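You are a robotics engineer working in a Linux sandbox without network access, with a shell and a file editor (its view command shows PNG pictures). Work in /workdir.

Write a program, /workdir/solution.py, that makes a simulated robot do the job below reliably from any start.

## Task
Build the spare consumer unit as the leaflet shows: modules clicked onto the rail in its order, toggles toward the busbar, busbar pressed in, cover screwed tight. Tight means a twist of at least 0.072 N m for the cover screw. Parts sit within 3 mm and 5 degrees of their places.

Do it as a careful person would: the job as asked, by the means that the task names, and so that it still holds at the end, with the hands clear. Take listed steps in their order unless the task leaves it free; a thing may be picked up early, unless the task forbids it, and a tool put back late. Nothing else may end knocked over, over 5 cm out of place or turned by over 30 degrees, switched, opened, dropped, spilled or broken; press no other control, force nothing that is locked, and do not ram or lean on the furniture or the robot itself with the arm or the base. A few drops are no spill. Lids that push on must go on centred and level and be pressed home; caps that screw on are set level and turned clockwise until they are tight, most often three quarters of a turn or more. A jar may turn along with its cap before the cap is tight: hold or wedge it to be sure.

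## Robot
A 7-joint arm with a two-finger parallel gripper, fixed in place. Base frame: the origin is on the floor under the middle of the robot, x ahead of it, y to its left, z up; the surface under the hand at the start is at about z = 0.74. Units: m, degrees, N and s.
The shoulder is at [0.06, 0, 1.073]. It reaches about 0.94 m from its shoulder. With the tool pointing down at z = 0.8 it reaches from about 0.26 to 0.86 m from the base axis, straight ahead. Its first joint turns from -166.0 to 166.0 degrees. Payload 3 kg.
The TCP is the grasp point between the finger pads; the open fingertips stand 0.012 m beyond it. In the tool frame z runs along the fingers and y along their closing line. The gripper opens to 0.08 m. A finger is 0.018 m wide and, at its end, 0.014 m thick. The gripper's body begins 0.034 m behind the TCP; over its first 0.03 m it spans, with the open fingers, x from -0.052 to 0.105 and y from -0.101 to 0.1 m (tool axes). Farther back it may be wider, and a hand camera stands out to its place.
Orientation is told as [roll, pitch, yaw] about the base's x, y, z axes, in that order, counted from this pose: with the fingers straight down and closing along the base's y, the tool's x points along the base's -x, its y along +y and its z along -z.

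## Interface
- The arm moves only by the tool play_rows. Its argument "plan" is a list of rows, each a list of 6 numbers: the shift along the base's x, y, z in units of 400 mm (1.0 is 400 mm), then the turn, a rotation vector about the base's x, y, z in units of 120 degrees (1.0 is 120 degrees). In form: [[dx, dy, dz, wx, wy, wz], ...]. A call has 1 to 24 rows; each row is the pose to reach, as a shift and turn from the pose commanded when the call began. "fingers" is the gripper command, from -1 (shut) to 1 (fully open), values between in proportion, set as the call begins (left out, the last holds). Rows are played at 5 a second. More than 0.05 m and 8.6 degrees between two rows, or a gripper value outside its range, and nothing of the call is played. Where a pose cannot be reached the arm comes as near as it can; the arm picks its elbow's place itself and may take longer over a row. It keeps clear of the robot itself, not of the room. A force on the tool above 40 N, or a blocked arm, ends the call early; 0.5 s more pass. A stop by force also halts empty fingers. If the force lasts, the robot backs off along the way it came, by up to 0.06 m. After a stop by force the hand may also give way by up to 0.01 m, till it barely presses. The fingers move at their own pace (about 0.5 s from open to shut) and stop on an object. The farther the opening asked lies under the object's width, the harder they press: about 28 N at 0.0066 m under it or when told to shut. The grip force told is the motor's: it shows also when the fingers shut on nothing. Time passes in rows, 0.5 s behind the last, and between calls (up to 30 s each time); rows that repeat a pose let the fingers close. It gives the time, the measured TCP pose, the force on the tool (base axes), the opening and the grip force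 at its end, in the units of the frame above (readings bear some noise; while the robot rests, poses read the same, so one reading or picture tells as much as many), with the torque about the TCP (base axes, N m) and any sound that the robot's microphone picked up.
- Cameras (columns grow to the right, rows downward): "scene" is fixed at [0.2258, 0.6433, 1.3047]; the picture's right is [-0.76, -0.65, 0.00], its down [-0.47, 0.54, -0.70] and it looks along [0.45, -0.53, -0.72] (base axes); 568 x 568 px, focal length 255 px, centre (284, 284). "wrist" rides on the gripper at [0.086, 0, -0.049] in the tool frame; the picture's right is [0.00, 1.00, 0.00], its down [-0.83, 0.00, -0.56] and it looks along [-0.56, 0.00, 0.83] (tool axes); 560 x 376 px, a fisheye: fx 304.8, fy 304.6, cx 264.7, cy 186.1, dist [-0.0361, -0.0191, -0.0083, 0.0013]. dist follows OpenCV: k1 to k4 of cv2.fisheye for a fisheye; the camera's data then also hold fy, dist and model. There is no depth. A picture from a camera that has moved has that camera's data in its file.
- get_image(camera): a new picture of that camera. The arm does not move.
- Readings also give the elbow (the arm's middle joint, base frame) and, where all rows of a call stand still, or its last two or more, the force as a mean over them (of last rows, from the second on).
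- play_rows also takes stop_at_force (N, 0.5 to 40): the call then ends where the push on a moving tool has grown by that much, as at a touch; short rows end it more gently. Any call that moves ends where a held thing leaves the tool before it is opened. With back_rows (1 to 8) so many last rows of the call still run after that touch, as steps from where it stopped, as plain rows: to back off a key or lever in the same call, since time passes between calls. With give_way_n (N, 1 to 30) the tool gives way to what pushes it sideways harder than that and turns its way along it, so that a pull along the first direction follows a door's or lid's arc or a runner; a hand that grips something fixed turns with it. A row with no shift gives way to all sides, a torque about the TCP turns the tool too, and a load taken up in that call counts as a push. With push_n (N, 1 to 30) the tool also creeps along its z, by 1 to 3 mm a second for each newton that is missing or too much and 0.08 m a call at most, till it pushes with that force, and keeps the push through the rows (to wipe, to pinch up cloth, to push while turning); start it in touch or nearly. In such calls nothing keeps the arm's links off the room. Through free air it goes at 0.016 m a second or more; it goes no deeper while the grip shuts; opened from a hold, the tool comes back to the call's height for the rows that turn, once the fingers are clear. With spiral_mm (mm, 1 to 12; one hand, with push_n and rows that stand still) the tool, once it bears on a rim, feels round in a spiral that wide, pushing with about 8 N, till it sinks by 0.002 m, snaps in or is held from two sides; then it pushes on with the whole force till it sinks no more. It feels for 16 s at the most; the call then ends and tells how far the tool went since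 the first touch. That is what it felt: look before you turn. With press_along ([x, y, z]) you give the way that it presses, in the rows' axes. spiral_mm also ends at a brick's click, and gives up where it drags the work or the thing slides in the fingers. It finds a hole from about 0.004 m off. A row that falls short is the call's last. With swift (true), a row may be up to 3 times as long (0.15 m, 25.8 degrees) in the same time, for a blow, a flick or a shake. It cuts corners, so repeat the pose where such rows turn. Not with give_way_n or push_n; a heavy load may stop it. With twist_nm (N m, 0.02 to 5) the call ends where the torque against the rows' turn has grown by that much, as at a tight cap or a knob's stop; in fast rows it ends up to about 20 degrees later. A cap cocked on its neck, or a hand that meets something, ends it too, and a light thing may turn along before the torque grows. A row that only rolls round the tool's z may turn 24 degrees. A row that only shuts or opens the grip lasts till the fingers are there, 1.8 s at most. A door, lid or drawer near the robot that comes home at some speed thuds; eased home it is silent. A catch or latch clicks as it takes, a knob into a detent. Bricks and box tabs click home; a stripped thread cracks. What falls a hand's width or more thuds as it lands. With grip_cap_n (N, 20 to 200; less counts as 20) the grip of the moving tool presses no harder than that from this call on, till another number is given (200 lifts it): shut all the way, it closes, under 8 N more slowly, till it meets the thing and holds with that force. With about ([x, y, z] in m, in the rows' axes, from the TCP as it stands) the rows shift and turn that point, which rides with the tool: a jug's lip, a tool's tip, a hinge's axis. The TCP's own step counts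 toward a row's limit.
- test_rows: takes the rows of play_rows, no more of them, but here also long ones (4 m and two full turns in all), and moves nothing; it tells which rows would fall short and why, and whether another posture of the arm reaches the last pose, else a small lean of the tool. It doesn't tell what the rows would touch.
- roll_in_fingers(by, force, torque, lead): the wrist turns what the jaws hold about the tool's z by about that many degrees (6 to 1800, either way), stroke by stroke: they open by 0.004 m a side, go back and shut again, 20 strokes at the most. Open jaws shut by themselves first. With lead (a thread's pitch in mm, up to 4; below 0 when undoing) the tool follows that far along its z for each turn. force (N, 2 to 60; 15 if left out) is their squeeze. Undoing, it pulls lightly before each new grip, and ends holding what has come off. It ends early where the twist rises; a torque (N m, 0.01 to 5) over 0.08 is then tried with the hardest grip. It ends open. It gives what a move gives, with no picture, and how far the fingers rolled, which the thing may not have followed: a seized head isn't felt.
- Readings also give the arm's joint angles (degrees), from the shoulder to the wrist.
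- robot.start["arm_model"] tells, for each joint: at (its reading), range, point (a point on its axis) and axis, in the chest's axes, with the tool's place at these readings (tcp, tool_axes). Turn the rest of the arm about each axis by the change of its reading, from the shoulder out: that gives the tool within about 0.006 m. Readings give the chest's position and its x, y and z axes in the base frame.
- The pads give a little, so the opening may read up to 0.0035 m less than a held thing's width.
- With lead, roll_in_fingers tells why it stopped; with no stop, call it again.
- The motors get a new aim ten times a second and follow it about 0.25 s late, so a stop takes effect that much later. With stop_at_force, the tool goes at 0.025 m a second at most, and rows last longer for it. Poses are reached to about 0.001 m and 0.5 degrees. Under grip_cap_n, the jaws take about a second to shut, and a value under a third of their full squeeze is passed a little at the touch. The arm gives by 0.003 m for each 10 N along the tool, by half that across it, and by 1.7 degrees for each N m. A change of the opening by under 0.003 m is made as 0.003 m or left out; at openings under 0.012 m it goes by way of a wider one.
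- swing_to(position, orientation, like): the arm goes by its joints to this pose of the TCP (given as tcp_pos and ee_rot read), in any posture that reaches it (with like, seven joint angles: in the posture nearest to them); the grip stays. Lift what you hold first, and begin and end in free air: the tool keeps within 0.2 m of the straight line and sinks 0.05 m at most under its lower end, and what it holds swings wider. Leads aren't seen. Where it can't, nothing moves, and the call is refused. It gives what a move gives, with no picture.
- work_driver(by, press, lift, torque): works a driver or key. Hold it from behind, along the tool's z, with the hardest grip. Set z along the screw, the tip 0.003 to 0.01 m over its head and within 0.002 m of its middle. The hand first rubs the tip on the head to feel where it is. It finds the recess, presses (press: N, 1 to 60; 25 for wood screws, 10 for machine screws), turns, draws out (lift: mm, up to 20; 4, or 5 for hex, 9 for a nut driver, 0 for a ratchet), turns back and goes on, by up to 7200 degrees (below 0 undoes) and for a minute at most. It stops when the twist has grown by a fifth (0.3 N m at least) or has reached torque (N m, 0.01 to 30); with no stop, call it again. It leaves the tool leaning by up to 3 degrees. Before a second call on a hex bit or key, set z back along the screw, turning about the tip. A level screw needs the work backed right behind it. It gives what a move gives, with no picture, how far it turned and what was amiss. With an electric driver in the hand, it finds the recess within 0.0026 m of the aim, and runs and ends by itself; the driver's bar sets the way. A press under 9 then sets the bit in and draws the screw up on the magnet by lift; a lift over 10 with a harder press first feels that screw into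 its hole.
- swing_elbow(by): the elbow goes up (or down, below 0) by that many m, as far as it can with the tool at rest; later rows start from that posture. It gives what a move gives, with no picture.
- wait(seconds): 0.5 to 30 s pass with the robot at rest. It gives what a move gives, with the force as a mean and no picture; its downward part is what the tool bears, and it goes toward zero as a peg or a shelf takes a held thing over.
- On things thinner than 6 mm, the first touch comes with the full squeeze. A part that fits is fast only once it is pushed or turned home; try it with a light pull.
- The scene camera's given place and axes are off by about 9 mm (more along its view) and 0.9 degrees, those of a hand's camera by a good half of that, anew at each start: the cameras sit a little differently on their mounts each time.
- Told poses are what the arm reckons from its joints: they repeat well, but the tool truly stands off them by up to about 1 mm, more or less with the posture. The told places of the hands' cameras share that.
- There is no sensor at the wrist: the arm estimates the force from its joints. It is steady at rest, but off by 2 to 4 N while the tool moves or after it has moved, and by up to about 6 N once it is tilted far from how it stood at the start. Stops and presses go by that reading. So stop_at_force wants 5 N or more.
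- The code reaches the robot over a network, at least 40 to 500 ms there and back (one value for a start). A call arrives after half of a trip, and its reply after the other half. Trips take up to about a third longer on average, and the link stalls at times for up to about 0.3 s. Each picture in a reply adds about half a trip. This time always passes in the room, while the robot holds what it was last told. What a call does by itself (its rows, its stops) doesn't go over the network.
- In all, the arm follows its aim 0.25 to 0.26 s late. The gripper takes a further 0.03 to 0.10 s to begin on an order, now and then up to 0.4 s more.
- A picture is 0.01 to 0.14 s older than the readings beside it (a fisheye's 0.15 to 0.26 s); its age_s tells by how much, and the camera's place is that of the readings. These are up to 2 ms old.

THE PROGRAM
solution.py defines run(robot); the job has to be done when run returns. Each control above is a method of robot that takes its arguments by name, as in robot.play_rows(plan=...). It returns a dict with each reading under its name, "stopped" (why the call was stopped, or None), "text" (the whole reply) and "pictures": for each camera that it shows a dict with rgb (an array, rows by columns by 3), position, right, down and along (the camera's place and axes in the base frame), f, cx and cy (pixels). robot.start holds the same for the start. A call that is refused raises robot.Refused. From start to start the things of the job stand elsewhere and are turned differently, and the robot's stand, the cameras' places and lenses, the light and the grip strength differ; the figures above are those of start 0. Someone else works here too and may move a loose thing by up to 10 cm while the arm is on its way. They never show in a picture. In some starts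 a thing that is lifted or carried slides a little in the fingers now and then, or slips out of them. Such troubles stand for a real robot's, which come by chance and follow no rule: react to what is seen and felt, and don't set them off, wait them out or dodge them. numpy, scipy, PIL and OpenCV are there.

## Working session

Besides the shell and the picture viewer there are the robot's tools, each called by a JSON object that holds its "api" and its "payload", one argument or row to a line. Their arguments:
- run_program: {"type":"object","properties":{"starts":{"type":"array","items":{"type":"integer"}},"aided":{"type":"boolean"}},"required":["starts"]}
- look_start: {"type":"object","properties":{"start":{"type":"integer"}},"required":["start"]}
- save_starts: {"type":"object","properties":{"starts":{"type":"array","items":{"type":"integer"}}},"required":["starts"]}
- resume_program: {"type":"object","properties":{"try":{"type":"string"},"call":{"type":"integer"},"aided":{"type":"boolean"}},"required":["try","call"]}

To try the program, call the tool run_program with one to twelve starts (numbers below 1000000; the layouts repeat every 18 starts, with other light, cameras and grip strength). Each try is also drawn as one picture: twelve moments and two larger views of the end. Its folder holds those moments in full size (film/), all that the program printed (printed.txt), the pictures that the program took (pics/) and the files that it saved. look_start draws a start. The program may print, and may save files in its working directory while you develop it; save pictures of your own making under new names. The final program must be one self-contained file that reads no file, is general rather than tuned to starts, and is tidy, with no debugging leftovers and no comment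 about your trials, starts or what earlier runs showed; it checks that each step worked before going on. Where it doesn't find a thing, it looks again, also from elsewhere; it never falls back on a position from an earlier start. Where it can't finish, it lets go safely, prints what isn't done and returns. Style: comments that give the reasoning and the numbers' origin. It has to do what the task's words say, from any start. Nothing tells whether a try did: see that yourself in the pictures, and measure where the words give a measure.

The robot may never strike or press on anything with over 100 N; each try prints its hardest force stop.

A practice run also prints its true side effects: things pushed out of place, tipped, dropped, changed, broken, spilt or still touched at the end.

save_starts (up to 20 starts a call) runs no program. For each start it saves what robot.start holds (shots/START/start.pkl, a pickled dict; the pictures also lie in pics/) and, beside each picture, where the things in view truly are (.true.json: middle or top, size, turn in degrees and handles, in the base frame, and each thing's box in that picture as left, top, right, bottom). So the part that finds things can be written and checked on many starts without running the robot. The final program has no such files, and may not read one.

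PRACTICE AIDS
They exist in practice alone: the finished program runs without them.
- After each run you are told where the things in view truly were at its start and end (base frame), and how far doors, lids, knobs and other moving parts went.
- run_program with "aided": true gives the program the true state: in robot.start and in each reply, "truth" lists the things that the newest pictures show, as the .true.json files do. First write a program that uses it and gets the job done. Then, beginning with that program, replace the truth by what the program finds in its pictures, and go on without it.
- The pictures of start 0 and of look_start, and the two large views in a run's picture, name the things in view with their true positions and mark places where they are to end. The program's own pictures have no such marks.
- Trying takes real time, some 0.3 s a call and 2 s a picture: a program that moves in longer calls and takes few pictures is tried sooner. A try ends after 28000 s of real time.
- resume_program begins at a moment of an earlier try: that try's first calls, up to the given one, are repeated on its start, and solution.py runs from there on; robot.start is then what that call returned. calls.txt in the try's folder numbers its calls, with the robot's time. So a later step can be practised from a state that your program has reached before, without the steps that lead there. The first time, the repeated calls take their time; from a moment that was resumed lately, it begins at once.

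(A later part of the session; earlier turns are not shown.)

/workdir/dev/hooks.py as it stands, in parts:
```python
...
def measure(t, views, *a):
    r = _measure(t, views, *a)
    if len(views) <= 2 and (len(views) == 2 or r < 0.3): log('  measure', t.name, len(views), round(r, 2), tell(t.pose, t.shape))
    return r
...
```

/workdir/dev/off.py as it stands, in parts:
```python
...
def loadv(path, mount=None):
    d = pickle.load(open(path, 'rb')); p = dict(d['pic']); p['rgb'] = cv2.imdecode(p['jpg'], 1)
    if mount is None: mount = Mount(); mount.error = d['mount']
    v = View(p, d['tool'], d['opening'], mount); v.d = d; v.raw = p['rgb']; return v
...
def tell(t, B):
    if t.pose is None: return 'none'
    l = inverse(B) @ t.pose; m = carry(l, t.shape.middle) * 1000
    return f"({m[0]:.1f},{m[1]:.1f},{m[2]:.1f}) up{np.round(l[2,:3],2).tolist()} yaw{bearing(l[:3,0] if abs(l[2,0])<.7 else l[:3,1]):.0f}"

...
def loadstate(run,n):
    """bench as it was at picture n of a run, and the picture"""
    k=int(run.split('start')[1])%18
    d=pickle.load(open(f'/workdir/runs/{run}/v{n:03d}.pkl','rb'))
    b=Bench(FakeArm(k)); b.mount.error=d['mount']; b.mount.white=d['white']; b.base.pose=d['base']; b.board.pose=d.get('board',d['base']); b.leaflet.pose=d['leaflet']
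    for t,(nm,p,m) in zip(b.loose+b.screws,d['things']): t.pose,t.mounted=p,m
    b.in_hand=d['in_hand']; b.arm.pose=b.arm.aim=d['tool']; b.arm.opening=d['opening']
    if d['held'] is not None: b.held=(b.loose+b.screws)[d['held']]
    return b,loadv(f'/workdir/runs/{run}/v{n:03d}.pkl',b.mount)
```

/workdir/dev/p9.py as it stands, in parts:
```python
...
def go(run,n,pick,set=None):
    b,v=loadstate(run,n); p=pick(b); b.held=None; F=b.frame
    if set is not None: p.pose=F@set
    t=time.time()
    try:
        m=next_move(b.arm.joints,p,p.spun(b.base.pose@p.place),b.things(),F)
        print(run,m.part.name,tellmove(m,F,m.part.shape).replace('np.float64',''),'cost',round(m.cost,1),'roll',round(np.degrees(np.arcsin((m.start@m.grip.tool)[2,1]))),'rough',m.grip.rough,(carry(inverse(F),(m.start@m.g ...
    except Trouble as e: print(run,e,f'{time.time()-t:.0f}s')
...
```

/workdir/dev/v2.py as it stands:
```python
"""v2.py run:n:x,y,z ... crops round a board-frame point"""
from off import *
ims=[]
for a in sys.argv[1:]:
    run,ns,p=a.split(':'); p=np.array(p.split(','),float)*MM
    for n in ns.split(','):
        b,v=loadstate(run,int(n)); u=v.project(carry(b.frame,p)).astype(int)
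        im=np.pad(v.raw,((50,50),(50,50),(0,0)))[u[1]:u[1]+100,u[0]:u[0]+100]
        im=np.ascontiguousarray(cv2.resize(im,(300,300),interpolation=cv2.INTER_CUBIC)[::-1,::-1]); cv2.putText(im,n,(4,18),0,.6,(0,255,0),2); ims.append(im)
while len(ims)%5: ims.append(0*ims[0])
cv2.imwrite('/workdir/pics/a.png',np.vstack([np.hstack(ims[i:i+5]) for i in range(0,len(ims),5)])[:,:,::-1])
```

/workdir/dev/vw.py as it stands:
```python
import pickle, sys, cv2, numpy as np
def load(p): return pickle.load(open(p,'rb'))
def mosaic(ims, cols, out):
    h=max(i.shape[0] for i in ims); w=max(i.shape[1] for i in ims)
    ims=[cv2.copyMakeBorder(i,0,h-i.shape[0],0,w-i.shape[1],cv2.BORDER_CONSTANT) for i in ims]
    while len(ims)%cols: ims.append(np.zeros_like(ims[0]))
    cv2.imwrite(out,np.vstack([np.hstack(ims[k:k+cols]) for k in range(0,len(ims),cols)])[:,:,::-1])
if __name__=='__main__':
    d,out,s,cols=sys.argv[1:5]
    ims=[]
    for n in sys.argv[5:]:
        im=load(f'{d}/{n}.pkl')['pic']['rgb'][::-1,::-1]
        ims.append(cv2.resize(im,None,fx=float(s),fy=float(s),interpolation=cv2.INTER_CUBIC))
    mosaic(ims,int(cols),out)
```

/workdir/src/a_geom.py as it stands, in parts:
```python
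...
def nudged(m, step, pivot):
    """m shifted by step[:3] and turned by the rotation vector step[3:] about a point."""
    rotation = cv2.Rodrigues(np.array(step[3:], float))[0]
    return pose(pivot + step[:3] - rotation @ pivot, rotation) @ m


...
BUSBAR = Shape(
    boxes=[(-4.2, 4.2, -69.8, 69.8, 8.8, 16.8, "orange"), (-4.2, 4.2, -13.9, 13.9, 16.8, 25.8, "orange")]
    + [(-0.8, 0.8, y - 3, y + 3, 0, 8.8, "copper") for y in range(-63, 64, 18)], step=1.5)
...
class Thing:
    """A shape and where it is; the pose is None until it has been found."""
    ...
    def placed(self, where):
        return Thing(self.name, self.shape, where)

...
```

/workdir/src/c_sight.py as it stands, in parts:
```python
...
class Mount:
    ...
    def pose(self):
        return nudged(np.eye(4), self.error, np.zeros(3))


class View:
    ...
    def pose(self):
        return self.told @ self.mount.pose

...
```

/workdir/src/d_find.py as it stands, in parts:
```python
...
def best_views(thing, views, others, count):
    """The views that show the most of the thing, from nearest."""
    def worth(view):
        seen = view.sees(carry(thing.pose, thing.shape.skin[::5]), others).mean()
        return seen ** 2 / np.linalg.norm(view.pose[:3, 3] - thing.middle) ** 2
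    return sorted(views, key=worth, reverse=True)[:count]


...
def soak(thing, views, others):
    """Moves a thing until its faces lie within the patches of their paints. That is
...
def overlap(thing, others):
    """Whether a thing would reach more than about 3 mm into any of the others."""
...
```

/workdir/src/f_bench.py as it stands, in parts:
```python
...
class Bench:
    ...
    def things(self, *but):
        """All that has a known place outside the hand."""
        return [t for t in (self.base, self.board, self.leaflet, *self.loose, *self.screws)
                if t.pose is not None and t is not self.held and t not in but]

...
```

```bash
cd /workdir; grep -v "^ \|^<\|^$" runs/036_start44/log.txt | grep -v "sighting\|  measure\|lowered\|freed" | sed 's/np.float64//g; s/-0\.0\b/0/g; s/ up\[0, 0.99, 0.16\]//g; s/ up\[0.0, 0.99, 0.16\]//g' | sed -n '/1236s v147/,$p' | awk '/    tip/{n++; if(n>2 && n%8) next} !/    tip/{n=0} {print}' | grep -v "screw [123] \|feel False" | cut -c1-170 | head -120
```

```text
[1236s v147] take True w 0.0076
[1242s v148] inspect 0.8 slid 0.4 [0. 0. 0.] [0. 0. 0.]
[1242s v148]   align (-1.0,-0.2,0.0) up[0, 0, 1.0] yaw0.0
[1246s v148]   feel True (6.0,-113.2,90.4) up[0, -0.01, 1.0] yaw-134.8 F [-2.7 -2.2 -1. ]
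[1246s v148]     tip [   6.9 -112.9   72.4] [-2.7 -2.2 -1. ] 0.0076
[1246s v148]     tip [   6.9 -112.9   72.4] [-2.7 -2.2 -1. ] 0.0076
[1252s v148]   feel True (0.1,-113.8,84.6) up[-0.01, 0, 1.0] yaw-135.3 F [-0.1  2.5 -0.9]
[1252s v148]     tip [   1.3 -113.5   66.6] [-0.1  2.5 -0.9] 0.0076
[1252s v148]   peck [0. 0.] (3.6, 1.5, 0.7)
[1252s v148]     tip [   1.3 -113.5   66.6] [-0.1  2.5 -0.9] 0.0076
[1265s v150] set_screw TROUBLE the screw doesn't stand in its hole
[1287s v154] move cover screw (-0.2,-112.8,70.5) up[0, 0.0, 1.0] yaw0.0 (-0.2,-112.8,88.3) y-90 p0 -> (-1.0,-113.2,76.0) up[0.0, 0, 1.0] yaw-135.0 (-1.0,-113.2,93.8) y135
[1291s v155]   screw 4 0.78 (-0.4,-112.8,70.8) up[0, 0.0, 1.0] yaw0.0
[1302s v155] take True w 0.0076
[1311s v156] inspect 0.8 slid 0.4 [-0.  0.  0.] [0. 0. 0.]
[1311s v156]   align (-2.8,-0.1,0.0) up[0, 0, 1.0] yaw-0.6
[1316s v156]   feel True (3.0,-113.8,89.4) up[0.0, 0, 1.0] yaw-135.4 F [-0.3 -1.1  0. ]
[1316s v156]     tip [   6.9 -113.7   71.4] [-0.3 -1.1  0. ] 0.0076
[1316s v156]     tip [   6.9 -113.7   71.4] [-0.3 -1.1  0. ] 0.0076
[1320s v156]     tip [   0.  -113.1   63.3] [-1.1 -0.2 -2.5] 0.0076
[1320s v156]   peck [0. 0.] (3.6, 1.5, 0.7)
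[1320s v156]     tip [   0.  -113.1   63.3] [-1.1 -0.2 -2.5] 0.0076
[1333s v158] set_screw TROUBLE the screw doesn't stand in its hole
[1346s v161] move cover screw (-4.1,-113.7,77.3) up[0, 0.0, 1.0] yaw15.0 (-4.1,-113.7,95.1) y-75 p0 -> (-3.9,-113.1,76.0) up[0.0, 0, 1.0] yaw-135.6 (-3.9,-113.1,93.8) y13
[1355s v162] take False w 0.0168
[1355s v162] move cover screw (-3.9,-112.7,71.3) up[0, 0.0, 1.0] yaw15.0 (-3.9,-112.7,89.1) y-75 p0 -> (-3.9,-113.1,76.0) up[0.0, 0, 1.0] yaw-135.6 (-3.9,-113.1,93.8) y13
[1369s v163] take True w 0.0074
[1378s v164] inspect 0.8 slid 0.4 [0. 0. 0.] [0. 0. 0.]
[1378s v164]   align (-3.5,-0.4,0.0) up[0, 0, 1.0] yaw-1.1
[1382s v164]   feel True (1.5,-113.7,89.5) up[0, 0.0, 1.0] yaw-136.0 F [-1.3  0.1 -0.2]
[1382s v164]     tip [   7.2 -113.2   71.5] [-1.3  0.1 -0.2] 0.0074
[1382s v164]     tip [   7.2 -113.2   71.5] [-1.3  0.1 -0.2] 0.0074
[1388s v164]   feel True (-5.3,-113.7,80.4) up[0.01, 0.0, 1.0] yaw-136.2 F [ 0.5 -0.8 -1.6]
[1388s v164]     tip [   0.2 -113.3   62.4] [ 0.5 -0.8 -1.6] 0.0074
[1388s v164]   peck [0. 0.] (3.6, 1.5, 0.7)
[1388s v164]     tip [   0.2 -113.3   62.4] [ 0.5 -0.8 -1.6] 0.0074
[1402s v166] set_screw TROUBLE the screw doesn't stand in its hole
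[1415s v169] move cover screw (-6.3,-114.1,77.3) up[0.0, 0.0, 1.0] yaw30.0 (-6.3,-114.1,95.1) y-60 p0 -> (-5.6,-113.4,76.0) up[0.0, 0, 1.0] yaw-136.1 (-5.6,-113.4,93.8) y
[1422s v170] take False w 0.0163
[1422s v170] move cover screw (-6.1,-113.1,70.9) up[0.0, 0.0, 1.0] yaw30.0 (-6.1,-113.1,88.7) y-60 p0 -> (-5.6,-113.4,76.0) up[0.0, 0, 1.0] yaw-136.1 (-5.6,-113.4,93.8) y
[1436s v171] take True w 0.0076
[1444s v172] inspect 0.8 slid 0.4 [0. 0. 0.] [0. 0. 0.]
[1444s v172]   align (-6.1,-1.2,0.0) up[0, 0, 1.0] yaw-1.2
[1449s v172]   feel True (-1.1,-114.4,89.8) up[0, 0.0, 1.0] yaw-136.5 F [-0.2 -0.6 -0.3]
[1449s v172]     tip [   7.4 -113.1   71.8] [-0.2 -0.6 -0.3] 0.0076
[1449s v172]     tip [   7.4 -113.1   71.8] [-0.2 -0.6 -0.3] 0.0076
[1454s v172]     tip [   1.  -113.5   63.1] [-0.5  2.  -1.1] 0.0076
[1454s v172]   peck [ 0.5 -0.5] (3.6, 1.5, 0.7)
[1454s v172]     tip [   1.  -113.5   63.1] [-0.5  2.  -1.1] 0.0076
[1468s v174] set_screw TROUBLE the screw doesn't stand in its hole
[1481s v177] move cover screw (-9.0,-114.6,76.6) up[0.0, 0.0, 1.0] yaw45.0 (-9.0,-114.6,94.4) y-45 p0 -> (-8.5,-114.1,76.0) up[0.0, 0.0, 1.0] yaw-136.2 (-8.5,-114.1,93.8)
[1488s v178] take False w 0.0168
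[1488s v178] move cover screw (-9.2,-113.4,72.1) up[0.0, 0.0, 1.0] yaw45.0 (-9.2,-113.4,89.9) y-45 p0 -> (-8.5,-114.1,76.0) up[0.0, 0.0, 1.0] yaw-136.2 (-8.5,-114.1,93.8)
[1500s v179] take True w 0.0071
[1507s v180] inspect 0.8 slid 0.4 [0. 0. 0.] [0. 0. 0.]
[1507s v180]   align (-6.0,-1.1,0.0) up[0, 0, 1.0] yaw-2.3
[1512s v180]   feel True (-3.6,-114.3,90.8) up[0.0, 0.0, 1.0] yaw-137.5 F [-3.5  0.6  0.3]
[1512s v180]     tip [   7.  -113.1   72.8] [-3.5  0.6  0.3] 0.0071
[1512s v180]     tip [   7.  -113.1   72.8] [-3.5  0.6  0.3] 0.0071
[1524s v180]     tip [   0.7 -112.    72.7] [-1.8 -0.5  2.4] 0.0071
[1539s v180]     tip [   0.8 -113.2   73. ] [-1.2 -3.6  3.4] 0.0071
[1555s v180]     tip [   1.6 -114.1   72.9] [-2.5 -2.8  2. ] 0.0071
[1570s v180]     tip [   1.7 -111.8   73. ] [-1.5 -1.3  3.3] 0.0071
[1580s v180] peck TROUBLE the screw doesn't find its hole
[1580s v180] insert TROUBLE the screw doesn't find its hole
[1580s v180] set_screw TROUBLE the screw doesn't find its hole
[1580s v180] Traceback (most recent call last):
[1593s v180]   feel True (-10.3,-113.7,90.6) up[0.0, 0.0, 1.0] yaw44.7 F [-1.3 -0.9 -0.9]
```

```bash
cd /workdir; export OMP_NUM_THREADS=1; grep "screw [1234] " runs/036_start44/log.txt | sed 's/np.float64//g' | sed -n '/v149/,/v170/p' | cut -c1-110; ./o v2.py 036_start44:149,150,151,152,153,157,158,159,160,161:-1,-113,78; sed -n '/^class Patch/,$p' src/d_find.py
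```

```text
[1261s v149]   screw 1 0.94 (-2.2,-113.1,84.9) up[-0.0, 0.0, 1.0] yaw0.0
[1265s v150]   screw 2 0.8 (-0.1,-112.7,81.0) up[-0.0, 0.0, -1.0] yaw-45.0
[1274s v152]   screw 1 0.91 (-0.8,-112.9,77.7) up[-0.0, 0.0, 1.0] yaw0.0
[1279s v153]   screw 2 0.8 (-1.0,-113.6,76.9) up[-0.01, 0.13, 0.99] yaw158.4
[1287s v154]   screw 3 0.79 (-0.2,-112.8,70.5) up[-0.0, 0.0, 1.0] yaw0.0
[1291s v155]   screw 4 0.78 (-0.4,-112.8,70.8) up[-0.0, 0.0, 1.0] yaw0.0
[1329s v157]   screw 1 0.91 (-5.2,-113.6,84.1) up[-0.0, 0.0, 1.0] yaw0.0
[1333s v158]   screw 2 0.8 (-4.1,-113.7,77.7) up[-0.0, 0.0, 1.0] yaw0.0
[1342s v160]   screw 1 0.91 (-4.7,-113.6,81.3) up[-0.0, 0.0, 1.0] yaw0.0
[1346s v161]   screw 2 0.81 (-4.1,-113.7,77.3) up[-0.0, 0.0, 1.0] yaw0.0
[1355s v162]   screw 3 0.78 (-3.6,-113.2,71.3) up[-0.0, 0.0, 1.0] yaw0.0
[1359s v163]   screw 3 0.77 (-3.5,-113.3,70.9) up[-0.0, 0.0, 1.0] yaw0.0
[1397s v165]   screw 1 0.91 (-6.5,-114.2,79.2) up[-0.0, 0.0, 1.0] yaw0.0
[1402s v166]   screw 2 0.82 (-6.1,-114.3,76.3) up[-0.0, 0.0, 1.0] yaw0.0
[1411s v168]   screw 1 0.91 (-6.2,-113.7,78.1) up[-0.0, 0.0, 1.0] yaw0.0
[1415s v169]   screw 2 0.79 (-6.3,-114.1,77.3) up[-0.0, 0.0, 1.0] yaw0.0
[1422s v170]   screw 3 0.75 (-5.7,-113.8,70.9) up[-0.0, 0.0, 1.0] yaw0.0
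class Patch:
    """What stands out from the ground in one picture, round a point where a screw may lie."""

    SIZE = 120  # pixels

    def __init__(self, view, point, grounds, others, on_white):
        self.view, self.corner = view, np.round(view.project(point)) - self.SIZE // 2
        pixels = np.stack(np.meshgrid(*[np.arange(self.SIZE)] * 2), -1) + self.corner
        eye, rays = view.pose[:3, 3], view.rays(pixels).reshape(-1, 3)
        to_bench = (grounds[0].pose[2, 3] + BENCH - eye[2]) / np.minimum(rays[:, 2], -0.05)
        ranges = np.minimum.reduce([to_bench] + [ground.depth(eye, rays) for ground in grounds])
        bare = view.sees(eye + rays * (ranges[:, None] - MM), others).reshape(self.SIZE, -1)
        self.ranges, self.bare = np.float32(ranges).reshape(bare.shape), cv2.erode(np.uint8(bare), disc(5)) > 0
        # Bare: the ground shows there. Open: that ground isn't a step in front of the point.
        self.open = self.bare & (self.ranges > np.linalg.norm(point - eye) - 4 * MM)
        self.useful = self.open[48:72, 48:72].mean() > 0.4
        tone = view.sample(view.tone(on_white), pixels)
        hollow = cv2.morphologyEx(tone, cv2.MORPH_CLOSE, disc(31)) - tone
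        if on_white:  # a head may be as bright as the cover, but not as smooth
            rough = cv2.morphologyEx(tone, cv2.MORPH_GRADIENT, disc(3))
            hollow = np.maximum(hollow, cv2.erode(cv2.morphologyEx(2 * rough, cv2.MORPH_CLOSE, disc(9)), disc(3)))
        self.marks = np.clip((hollow - 0.03) / 0.15, 0, 1) * self.bare

    def silhouette(self, points, behind=np.inf):
        """The screw with its rings at these points, where it is nearer than what is behind it,
        as blurred as the picture is."""
        rings = points.reshape(4, -1, 3)
        shank = np.linspace(rings[2], rings[3], 5)
        pieces = np.array([rings[:2]] + [shank[k:k + 2] for k in range(4)]).reshape(5, -1, 3)
        ranges = np.linalg.norm(pieces - self.view.pose[:3, 3], axis=2).min(1)
        corners = np.int32((3 * (self.view.project(pieces) - self.corner) + 1) * 16)
        fine, near = np.zeros((3 * self.SIZE,) * 2, np.uint8), np.zeros((self.SIZE,) * 2, np.float32)
        for k in np.argsort(-ranges):
            hull = cv2.convexHull(corners[k])
            cv2.fillConvexPoly(fine, hull, 255, shift=4)
            cv2.fillConvexPoly(near, hull // 3, float(ranges[k]), shift=4)
        shown = cv2.resize(fine, near.shape, interpolation=cv2.INTER_AREA) * (cv2.dilate(near, disc(3)) < behind)
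        return cv2.GaussianBlur(shown / np.float32(255), (0, 0), 1.2)

    def match(self, points):
        """The correlation of that silhouette with the picture."""
        shown = self.silhouette(points, self.ranges)
        near = (cv2.dilate(np.uint8(shown > 0.01), disc(5)) > 0) & self.bare
        a, b = (m[near] - m[near].mean() for m in (shown, self.marks)) if near.any() else np.zeros((2, 1))
        return a @ b / np.sqrt((a @ a) * (b @ b + 0.02 * len(b)) + 1e-9)

    def support(self, points, shifts):
        """How much of the silhouette, and how little of its rim, is marked after each shift."""
        inside = self.silhouette(points)
        kernel = (inside - 0.5 * (cv2.dilate(inside, disc(7)) - inside))[20:-20, 20:-20]
        return self.view.sample(cv2.filter2D(self.marks - np.float32(0.35) * self.open, -1, kernel), shifts)


class CloseUps:
    """A few pictures from near of a point where a screw may lie. A screw's edges are lost
    among its glints, so its silhouette is matched to what stands out from the ground."""

    def __init__(self, point, grounds, others):
        self.grounds, self.others, self.patches, self.frame = grounds, others, [], grounds[0].pose
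        self.relief = Relief(grounds, self.frame)
        level = self.relief.under(carry(inverse(self.frame), point))
        self.point, self.on_cover = np.r_[point[:2], max(point[2], self.frame[2, 3] + level + 3 * MM)], level > COVER_TOP

    def add(self, view):
        """Takes a view in if it shows the point; tells whether it does."""
        patch = Patch(view, self.point, self.grounds, self.others, self.on_cover)
        self.patches += [patch] * bool(patch.useful)
        return patch.useful

    def merit(self, where, first=0):
        """The mean match, less for a screw that would float or be sunk by over 1 mm outside a hole."""
        points, off = carry(where, SCREW_RINGS), 0
        if (self.on_cover or where[2, 2] > 0.999) and any(
                np.linalg.norm(np.cross(hole - where[:3, 3], where[:3, 2])) < 4 * MM for hole in self.relief.holes):
            points[:, 2] = np.maximum(points[:, 2], self.frame[2, 3] + self.relief.under(carry(inverse(self.frame), points)))
        else:
            off = min(points[:, 2].min() - self.frame[2, 3] - BENCH, *(g.distance(points).min() for g in self.grounds))
        return float(np.mean([patch.match(points) for patch in self.patches[first:]])) - 0.03 * max(0, abs(off) / MM - 1)

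    def guess(self, rotations, heights):
        """The best of the rotations, with the screw's middle near the point at one of the heights."""
        spots = (self.point * (1, 1, 0) + grid(0.013, 0.0007) + np.outer(heights, Z)[:, None]).reshape(-1, 3)
        shifts = [patch.view.project(spots) - patch.corner for patch in self.patches]
        best = (-np.inf, None)
        for rotation in rotations:
            centred = rotation @ pose(-SCREW.middle)
            points = carry(centred, SCREW_RINGS) + self.point
            total = sum(patch.support(points, pixels) for patch, pixels in zip(self.patches, shifts))
            best = max(best, (total.max(), pose(spots[total.argmax()]) @ centred), key=lambda b: b[0])
        return best[1]

    def polish(self, where, free, first=0):
        """Moves a pose in those of its six ways that are free: (merit, pose)."""
        ways = np.diag([MM] * 3 + [0.1] * 3)[list(free)]

        def moved(x):
            return nudged(where, x @ ways, carry(where, SCREW.middle))

        result = minimize(lambda x: -self.merit(moved(x), first), np.zeros(len(ways)), method="Nelder-Mead",
                          options=dict(initial_simplex=np.eye(len(ways) + 1, len(ways), -1), xatol=0.05, fatol=0.002))
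        return -result.fun, moved(result.x)

    def screw(self):
        """(merit, pose) of a screw that lies flat, stands on its head, leans on a step, or stands
        or leans in a hole. A true one has a merit over 0.7. Its x axis is level."""
        levels = self.frame[2, 3] + np.unique(self.relief.under(carry(inverse(self.frame), self.point) + grid(0.014, 0.002)))
        yaws = [turn(Z, yaw) for yaw in range(0, 360, 12)]
        lying = carry(lowered(SCREW, SCREW.rests[0]), SCREW.middle)[2]
        fits = [self.polish(self.guess([yaw @ SCREW.rests[0] for yaw in yaws], levels + lying), (0, 1, 5))]
        # The rarer poses have to match clearly better.
        rare = [self.polish(self.guess([turn(X, 180)], levels - SCREW.middle[2]), (0, 1))]
        for tilts in ((20, 40, 60), (105, 125, 150)) if len(levels) > 1 else ():  # head up, tip up
            leaning = [yaw @ turn(X, tilt) for yaw in yaws[::2] for tilt in tilts]
            rare.append(self.polish(self.guess(leaning, levels[0] + np.arange(4, 16, 1.5) * MM), range(6)))
        for hole in self.relief.holes:
            if np.linalg.norm(hole - self.point) < 0.025:
                # In the block it hangs by its head. In the cover it may stand at any depth.
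                for height in (8.5, 14) if self.on_cover else (4,):
                    fits.append(self.polish(pose(hole + height * MM * Z, self.frame[:3, :3]), range(2 + self.on_cover)))
                if self.on_cover:
                    leaning = [pose(hole) @ yaw @ turn(X, tilt) @ shift(z=0.014) for yaw in yaws for tilt in (15, 30, 45)]
                    rare.append(self.polish(max(leaning, key=self.merit), range(6)))
        merit, where = max(fits + [(merit - 0.04, where) for merit, where in rare], key=lambda f: f[0])
        return merit, unrolled(where) if where[2, 2] < 0.99 else where
```

View /workdir/pics/a.png

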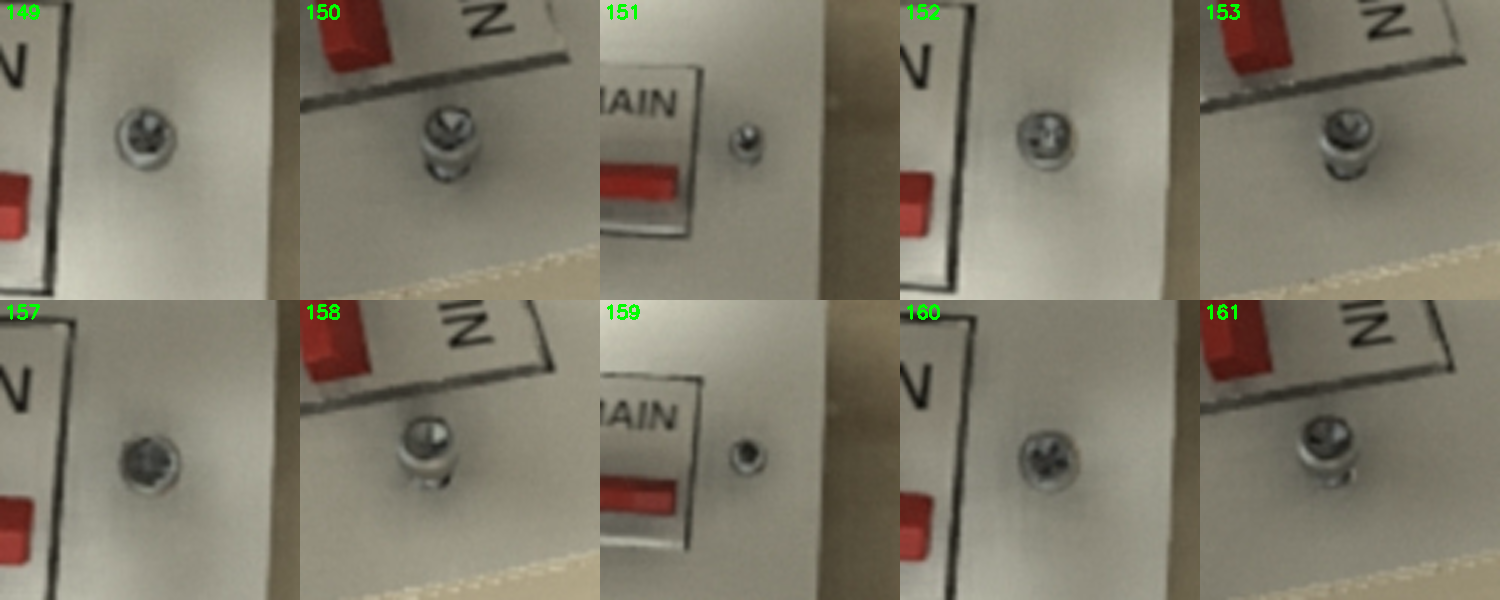

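```bash
cd /workdir; export OMP_NUM_THREADS=1; cat src/c_sight.py | sed -n '/^def slide/,$p'; cat > dev/q2.py <<'E'
from off import *
def T(p,F,shape=BUSBAR): return tell(Thing('',shape,p),F).replace('np.float64','')
def test(run,ns,state):
    b,v=loadstate(run,state); views=[loadv(f'/workdir/runs/{run}/v{n:03d}.pkl',b.mount) for n in ns]
    t=b.busbar; others=b.things(t); print(run,ns)
    for roll in range(0,360,45):
        t0=time.time()
        g=t.placed(nudged(t.pose,np.r_[0,0,0,np.radians(roll)*t.pose[:3,1]],t.middle))
        soak(g,best_views(g,views,others,5),others); s=T(g.pose,b.frame)
        m=measure(g,views,others,b.frame)
        print('  ',roll,s,'->',round(m,2),T(g.pose,b.frame),overlap(g,others),round(time.time()-t0,1))
test('036_start38',range(2,20),20)
test('036_start38',[111,112],112)
test('036_start38',[111,112,113],112)
E
./o q2.py
```

```text
def slide(thing, views, others, shifts):
    """Shifts the thing by whichever of the shifts lays its edges on the most contrast."""
    merit = np.zeros(len(shifts))
    for view in views:
        points, _, normals = view.outline(thing, others)
        if len(points):
            every = 1 + len(points) // 300
            pixels = view.project(points[::every] + shifts[:, None])
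            merit += np.minimum(view.contrast(pixels, normals[::every]), 8).sum(1) * every
    thing.pose = pose(shifts[merit.argmax()]) @ thing.pose


def grid(reach, step, a=X, b=Y):
    line = np.arange(-round(reach / step), round(reach / step) + 1) * step
    return (line[:, None, None] * a + line[:, None] * b).reshape(-1, 3)


036_start38 range(2, 20)
   0 (-203.3,276.4,-0.7) up[-0.5, -0.02, 0.86] yaw-0 -> 0.45 (-200.6,276.4,1.0) up[-0.25, 0.01, 0.97] yaw-0 False 0.2
   45 (-202.6,278.2,-1.5) up[-0.44, -0.02, 0.9] yaw-1 -> 0.0 (-200.6,276.9,0.4) up[-0.2, 0.02, 0.98] yaw-1 False 0.1
   90 (-204.8,275.5,-0.2) up[-0.8, -0.04, -0.6] yaw92 -> 0.0 (-202.3,276.5,1.0) up[-0.77, 0.01, -0.64] yaw89 True 0.1
   135 (-203.0,277.1,-0.4) up[-0.16, -0.03, -0.99] yaw-178 -> 0.0 (-202.1,275.8,-4.3) up[-0.05, -0.04, -1.0] yaw179 False 0.1
   180 (-201.8,275.3,2.3) up[0.48, -0.01, -0.88] yaw179 -> 0.43 (-202.4,276.7,0.5) up[0.61, 0.01, -0.79] yaw180 False 0.1
   225 (-200.4,276.5,3.5) up[0.67, -0.01, -0.74] yaw179 -> 0.43 (-202.4,276.7,0.5) up[0.61, 0.01, -0.79] yaw180 False 0.1
   270 (-205.8,278.5,-0.6) up[-0.53, -0.03, 0.85] yaw-0 -> 0.43 (-202.5,276.6,0.7) up[-0.64, 0.01, 0.77] yaw0 False 0.1
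   315 (-204.0,278.2,-2.3) up[-0.42, -0.02, 0.91] yaw-1 -> 0.0 (-200.6,276.8,0.5) up[-0.2, 0.02, 0.98] yaw-1 False 0.1
036_start38 [111, 112]
   0 (-202.4,277.1,-0.3) up[-0.92, 0.0, 0.39] yaw-90 -> 0.0 (-202.8,276.6,1.1) up[-0.77, -0.0, 0.64] yaw-90 True 0.1
   45 (-203.2,275.4,1.4) up[-0.91, -0.01, -0.41] yaw-89 -> 0.71 (-202.7,276.7,1.2) up[-0.64, -0.0, -0.77] yaw0 False 0.1
   90 (-202.6,276.3,1.7) up[-0.38, -0.01, -0.92] yaw1 -> 0.71 (-202.7,276.7,1.2) up[-0.64, -0.0, -0.77] yaw0 False 0.1
   135 (-203.5,276.5,1.5) up[0.36, -0.0, -0.93] yaw0 -> 0.0 (-203.1,277.2,-0.8) up[0.34, 0.0, -0.94] yaw0 False 0.1
   180 (-203.2,278.1,-2.2) up[0.6, -0.0, -0.8] yaw-0 -> 0.0 (-202.7,276.6,2.2) up[0.81, -0.0, -0.58] yaw-90 True 0.1
   225 (-203.8,277.2,-1.9) up[0.84, 0.0, 0.55] yaw-91 -> 0.27 (-204.4,274.8,1.3) up[0.86, -0.0, 0.52] yaw-90 False 0.1
   270 (-201.1,274.5,0.3) up[-0.44, -0.06, 0.9] yaw-178 -> 0.0 (-198.3,276.1,-2.3) up[-0.73, -0.08, 0.67] yaw-85 True 0.1
   315 (-201.6,276.1,0.6) up[-0.68, -0.02, 0.73] yaw179 -> 0.0 (-202.8,276.5,1.9) up[-0.8, -0.01, 0.6] yaw-90 True 0.1
036_start38 [111, 112, 113]
   0 (-202.7,276.9,0.6) up[-0.91, -0.05, 0.41] yaw-88 -> 0.0 (-203.0,276.7,1.3) up[-0.77, 0.0, 0.64] yaw-90 True 0.1
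   45 (-202.7,276.9,0.0) up[-0.55, 0.02, -0.84] yaw-1 -> 0.67 (-202.8,276.7,1.3) up[-0.65, 0.0, -0.76] yaw-0 False 0.1
   90 (-204.8,274.1,1.7) up[-0.3, -0.03, -0.95] yaw2 -> 0.3 (-203.6,276.5,4.4) up[-0.22, 0.0, -0.98] yaw-0 False 0.1
   135 (-204.3,276.1,1.4) up[0.19, -0.0, -0.98] yaw0 -> 0.0 (-203.3,275.8,-1.5) up[0.27, 0.0, -0.96] yaw0 False 0.1
   180 (-203.5,277.2,2.6) up[0.56, -0.01, -0.83] yaw-1 -> 0.0 (-202.9,276.8,1.2) up[0.77, 0.0, -0.64] yaw-90 True 0.1
   225 (-202.2,277.0,0.1) up[0.2, -0.0, 0.98] yaw-180 -> 0.0 (-200.2,275.0,-0.1) up[0.16, -0.04, 0.99] yaw180 False 0.1
   270 (-199.2,277.5,-1.7) up[-0.55, -0.03, 0.83] yaw-179 -> 0.0 (-198.0,279.2,-2.7) up[-0.73, -0.02, 0.68] yaw-89 True 0.1
   315 (-202.6,277.5,-1.8) up[-0.53, -0.06, 0.85] yaw179 -> 0.0 (-203.0,276.7,1.6) up[-0.77, 0.0, 0.64] yaw-90 True 0.1
```

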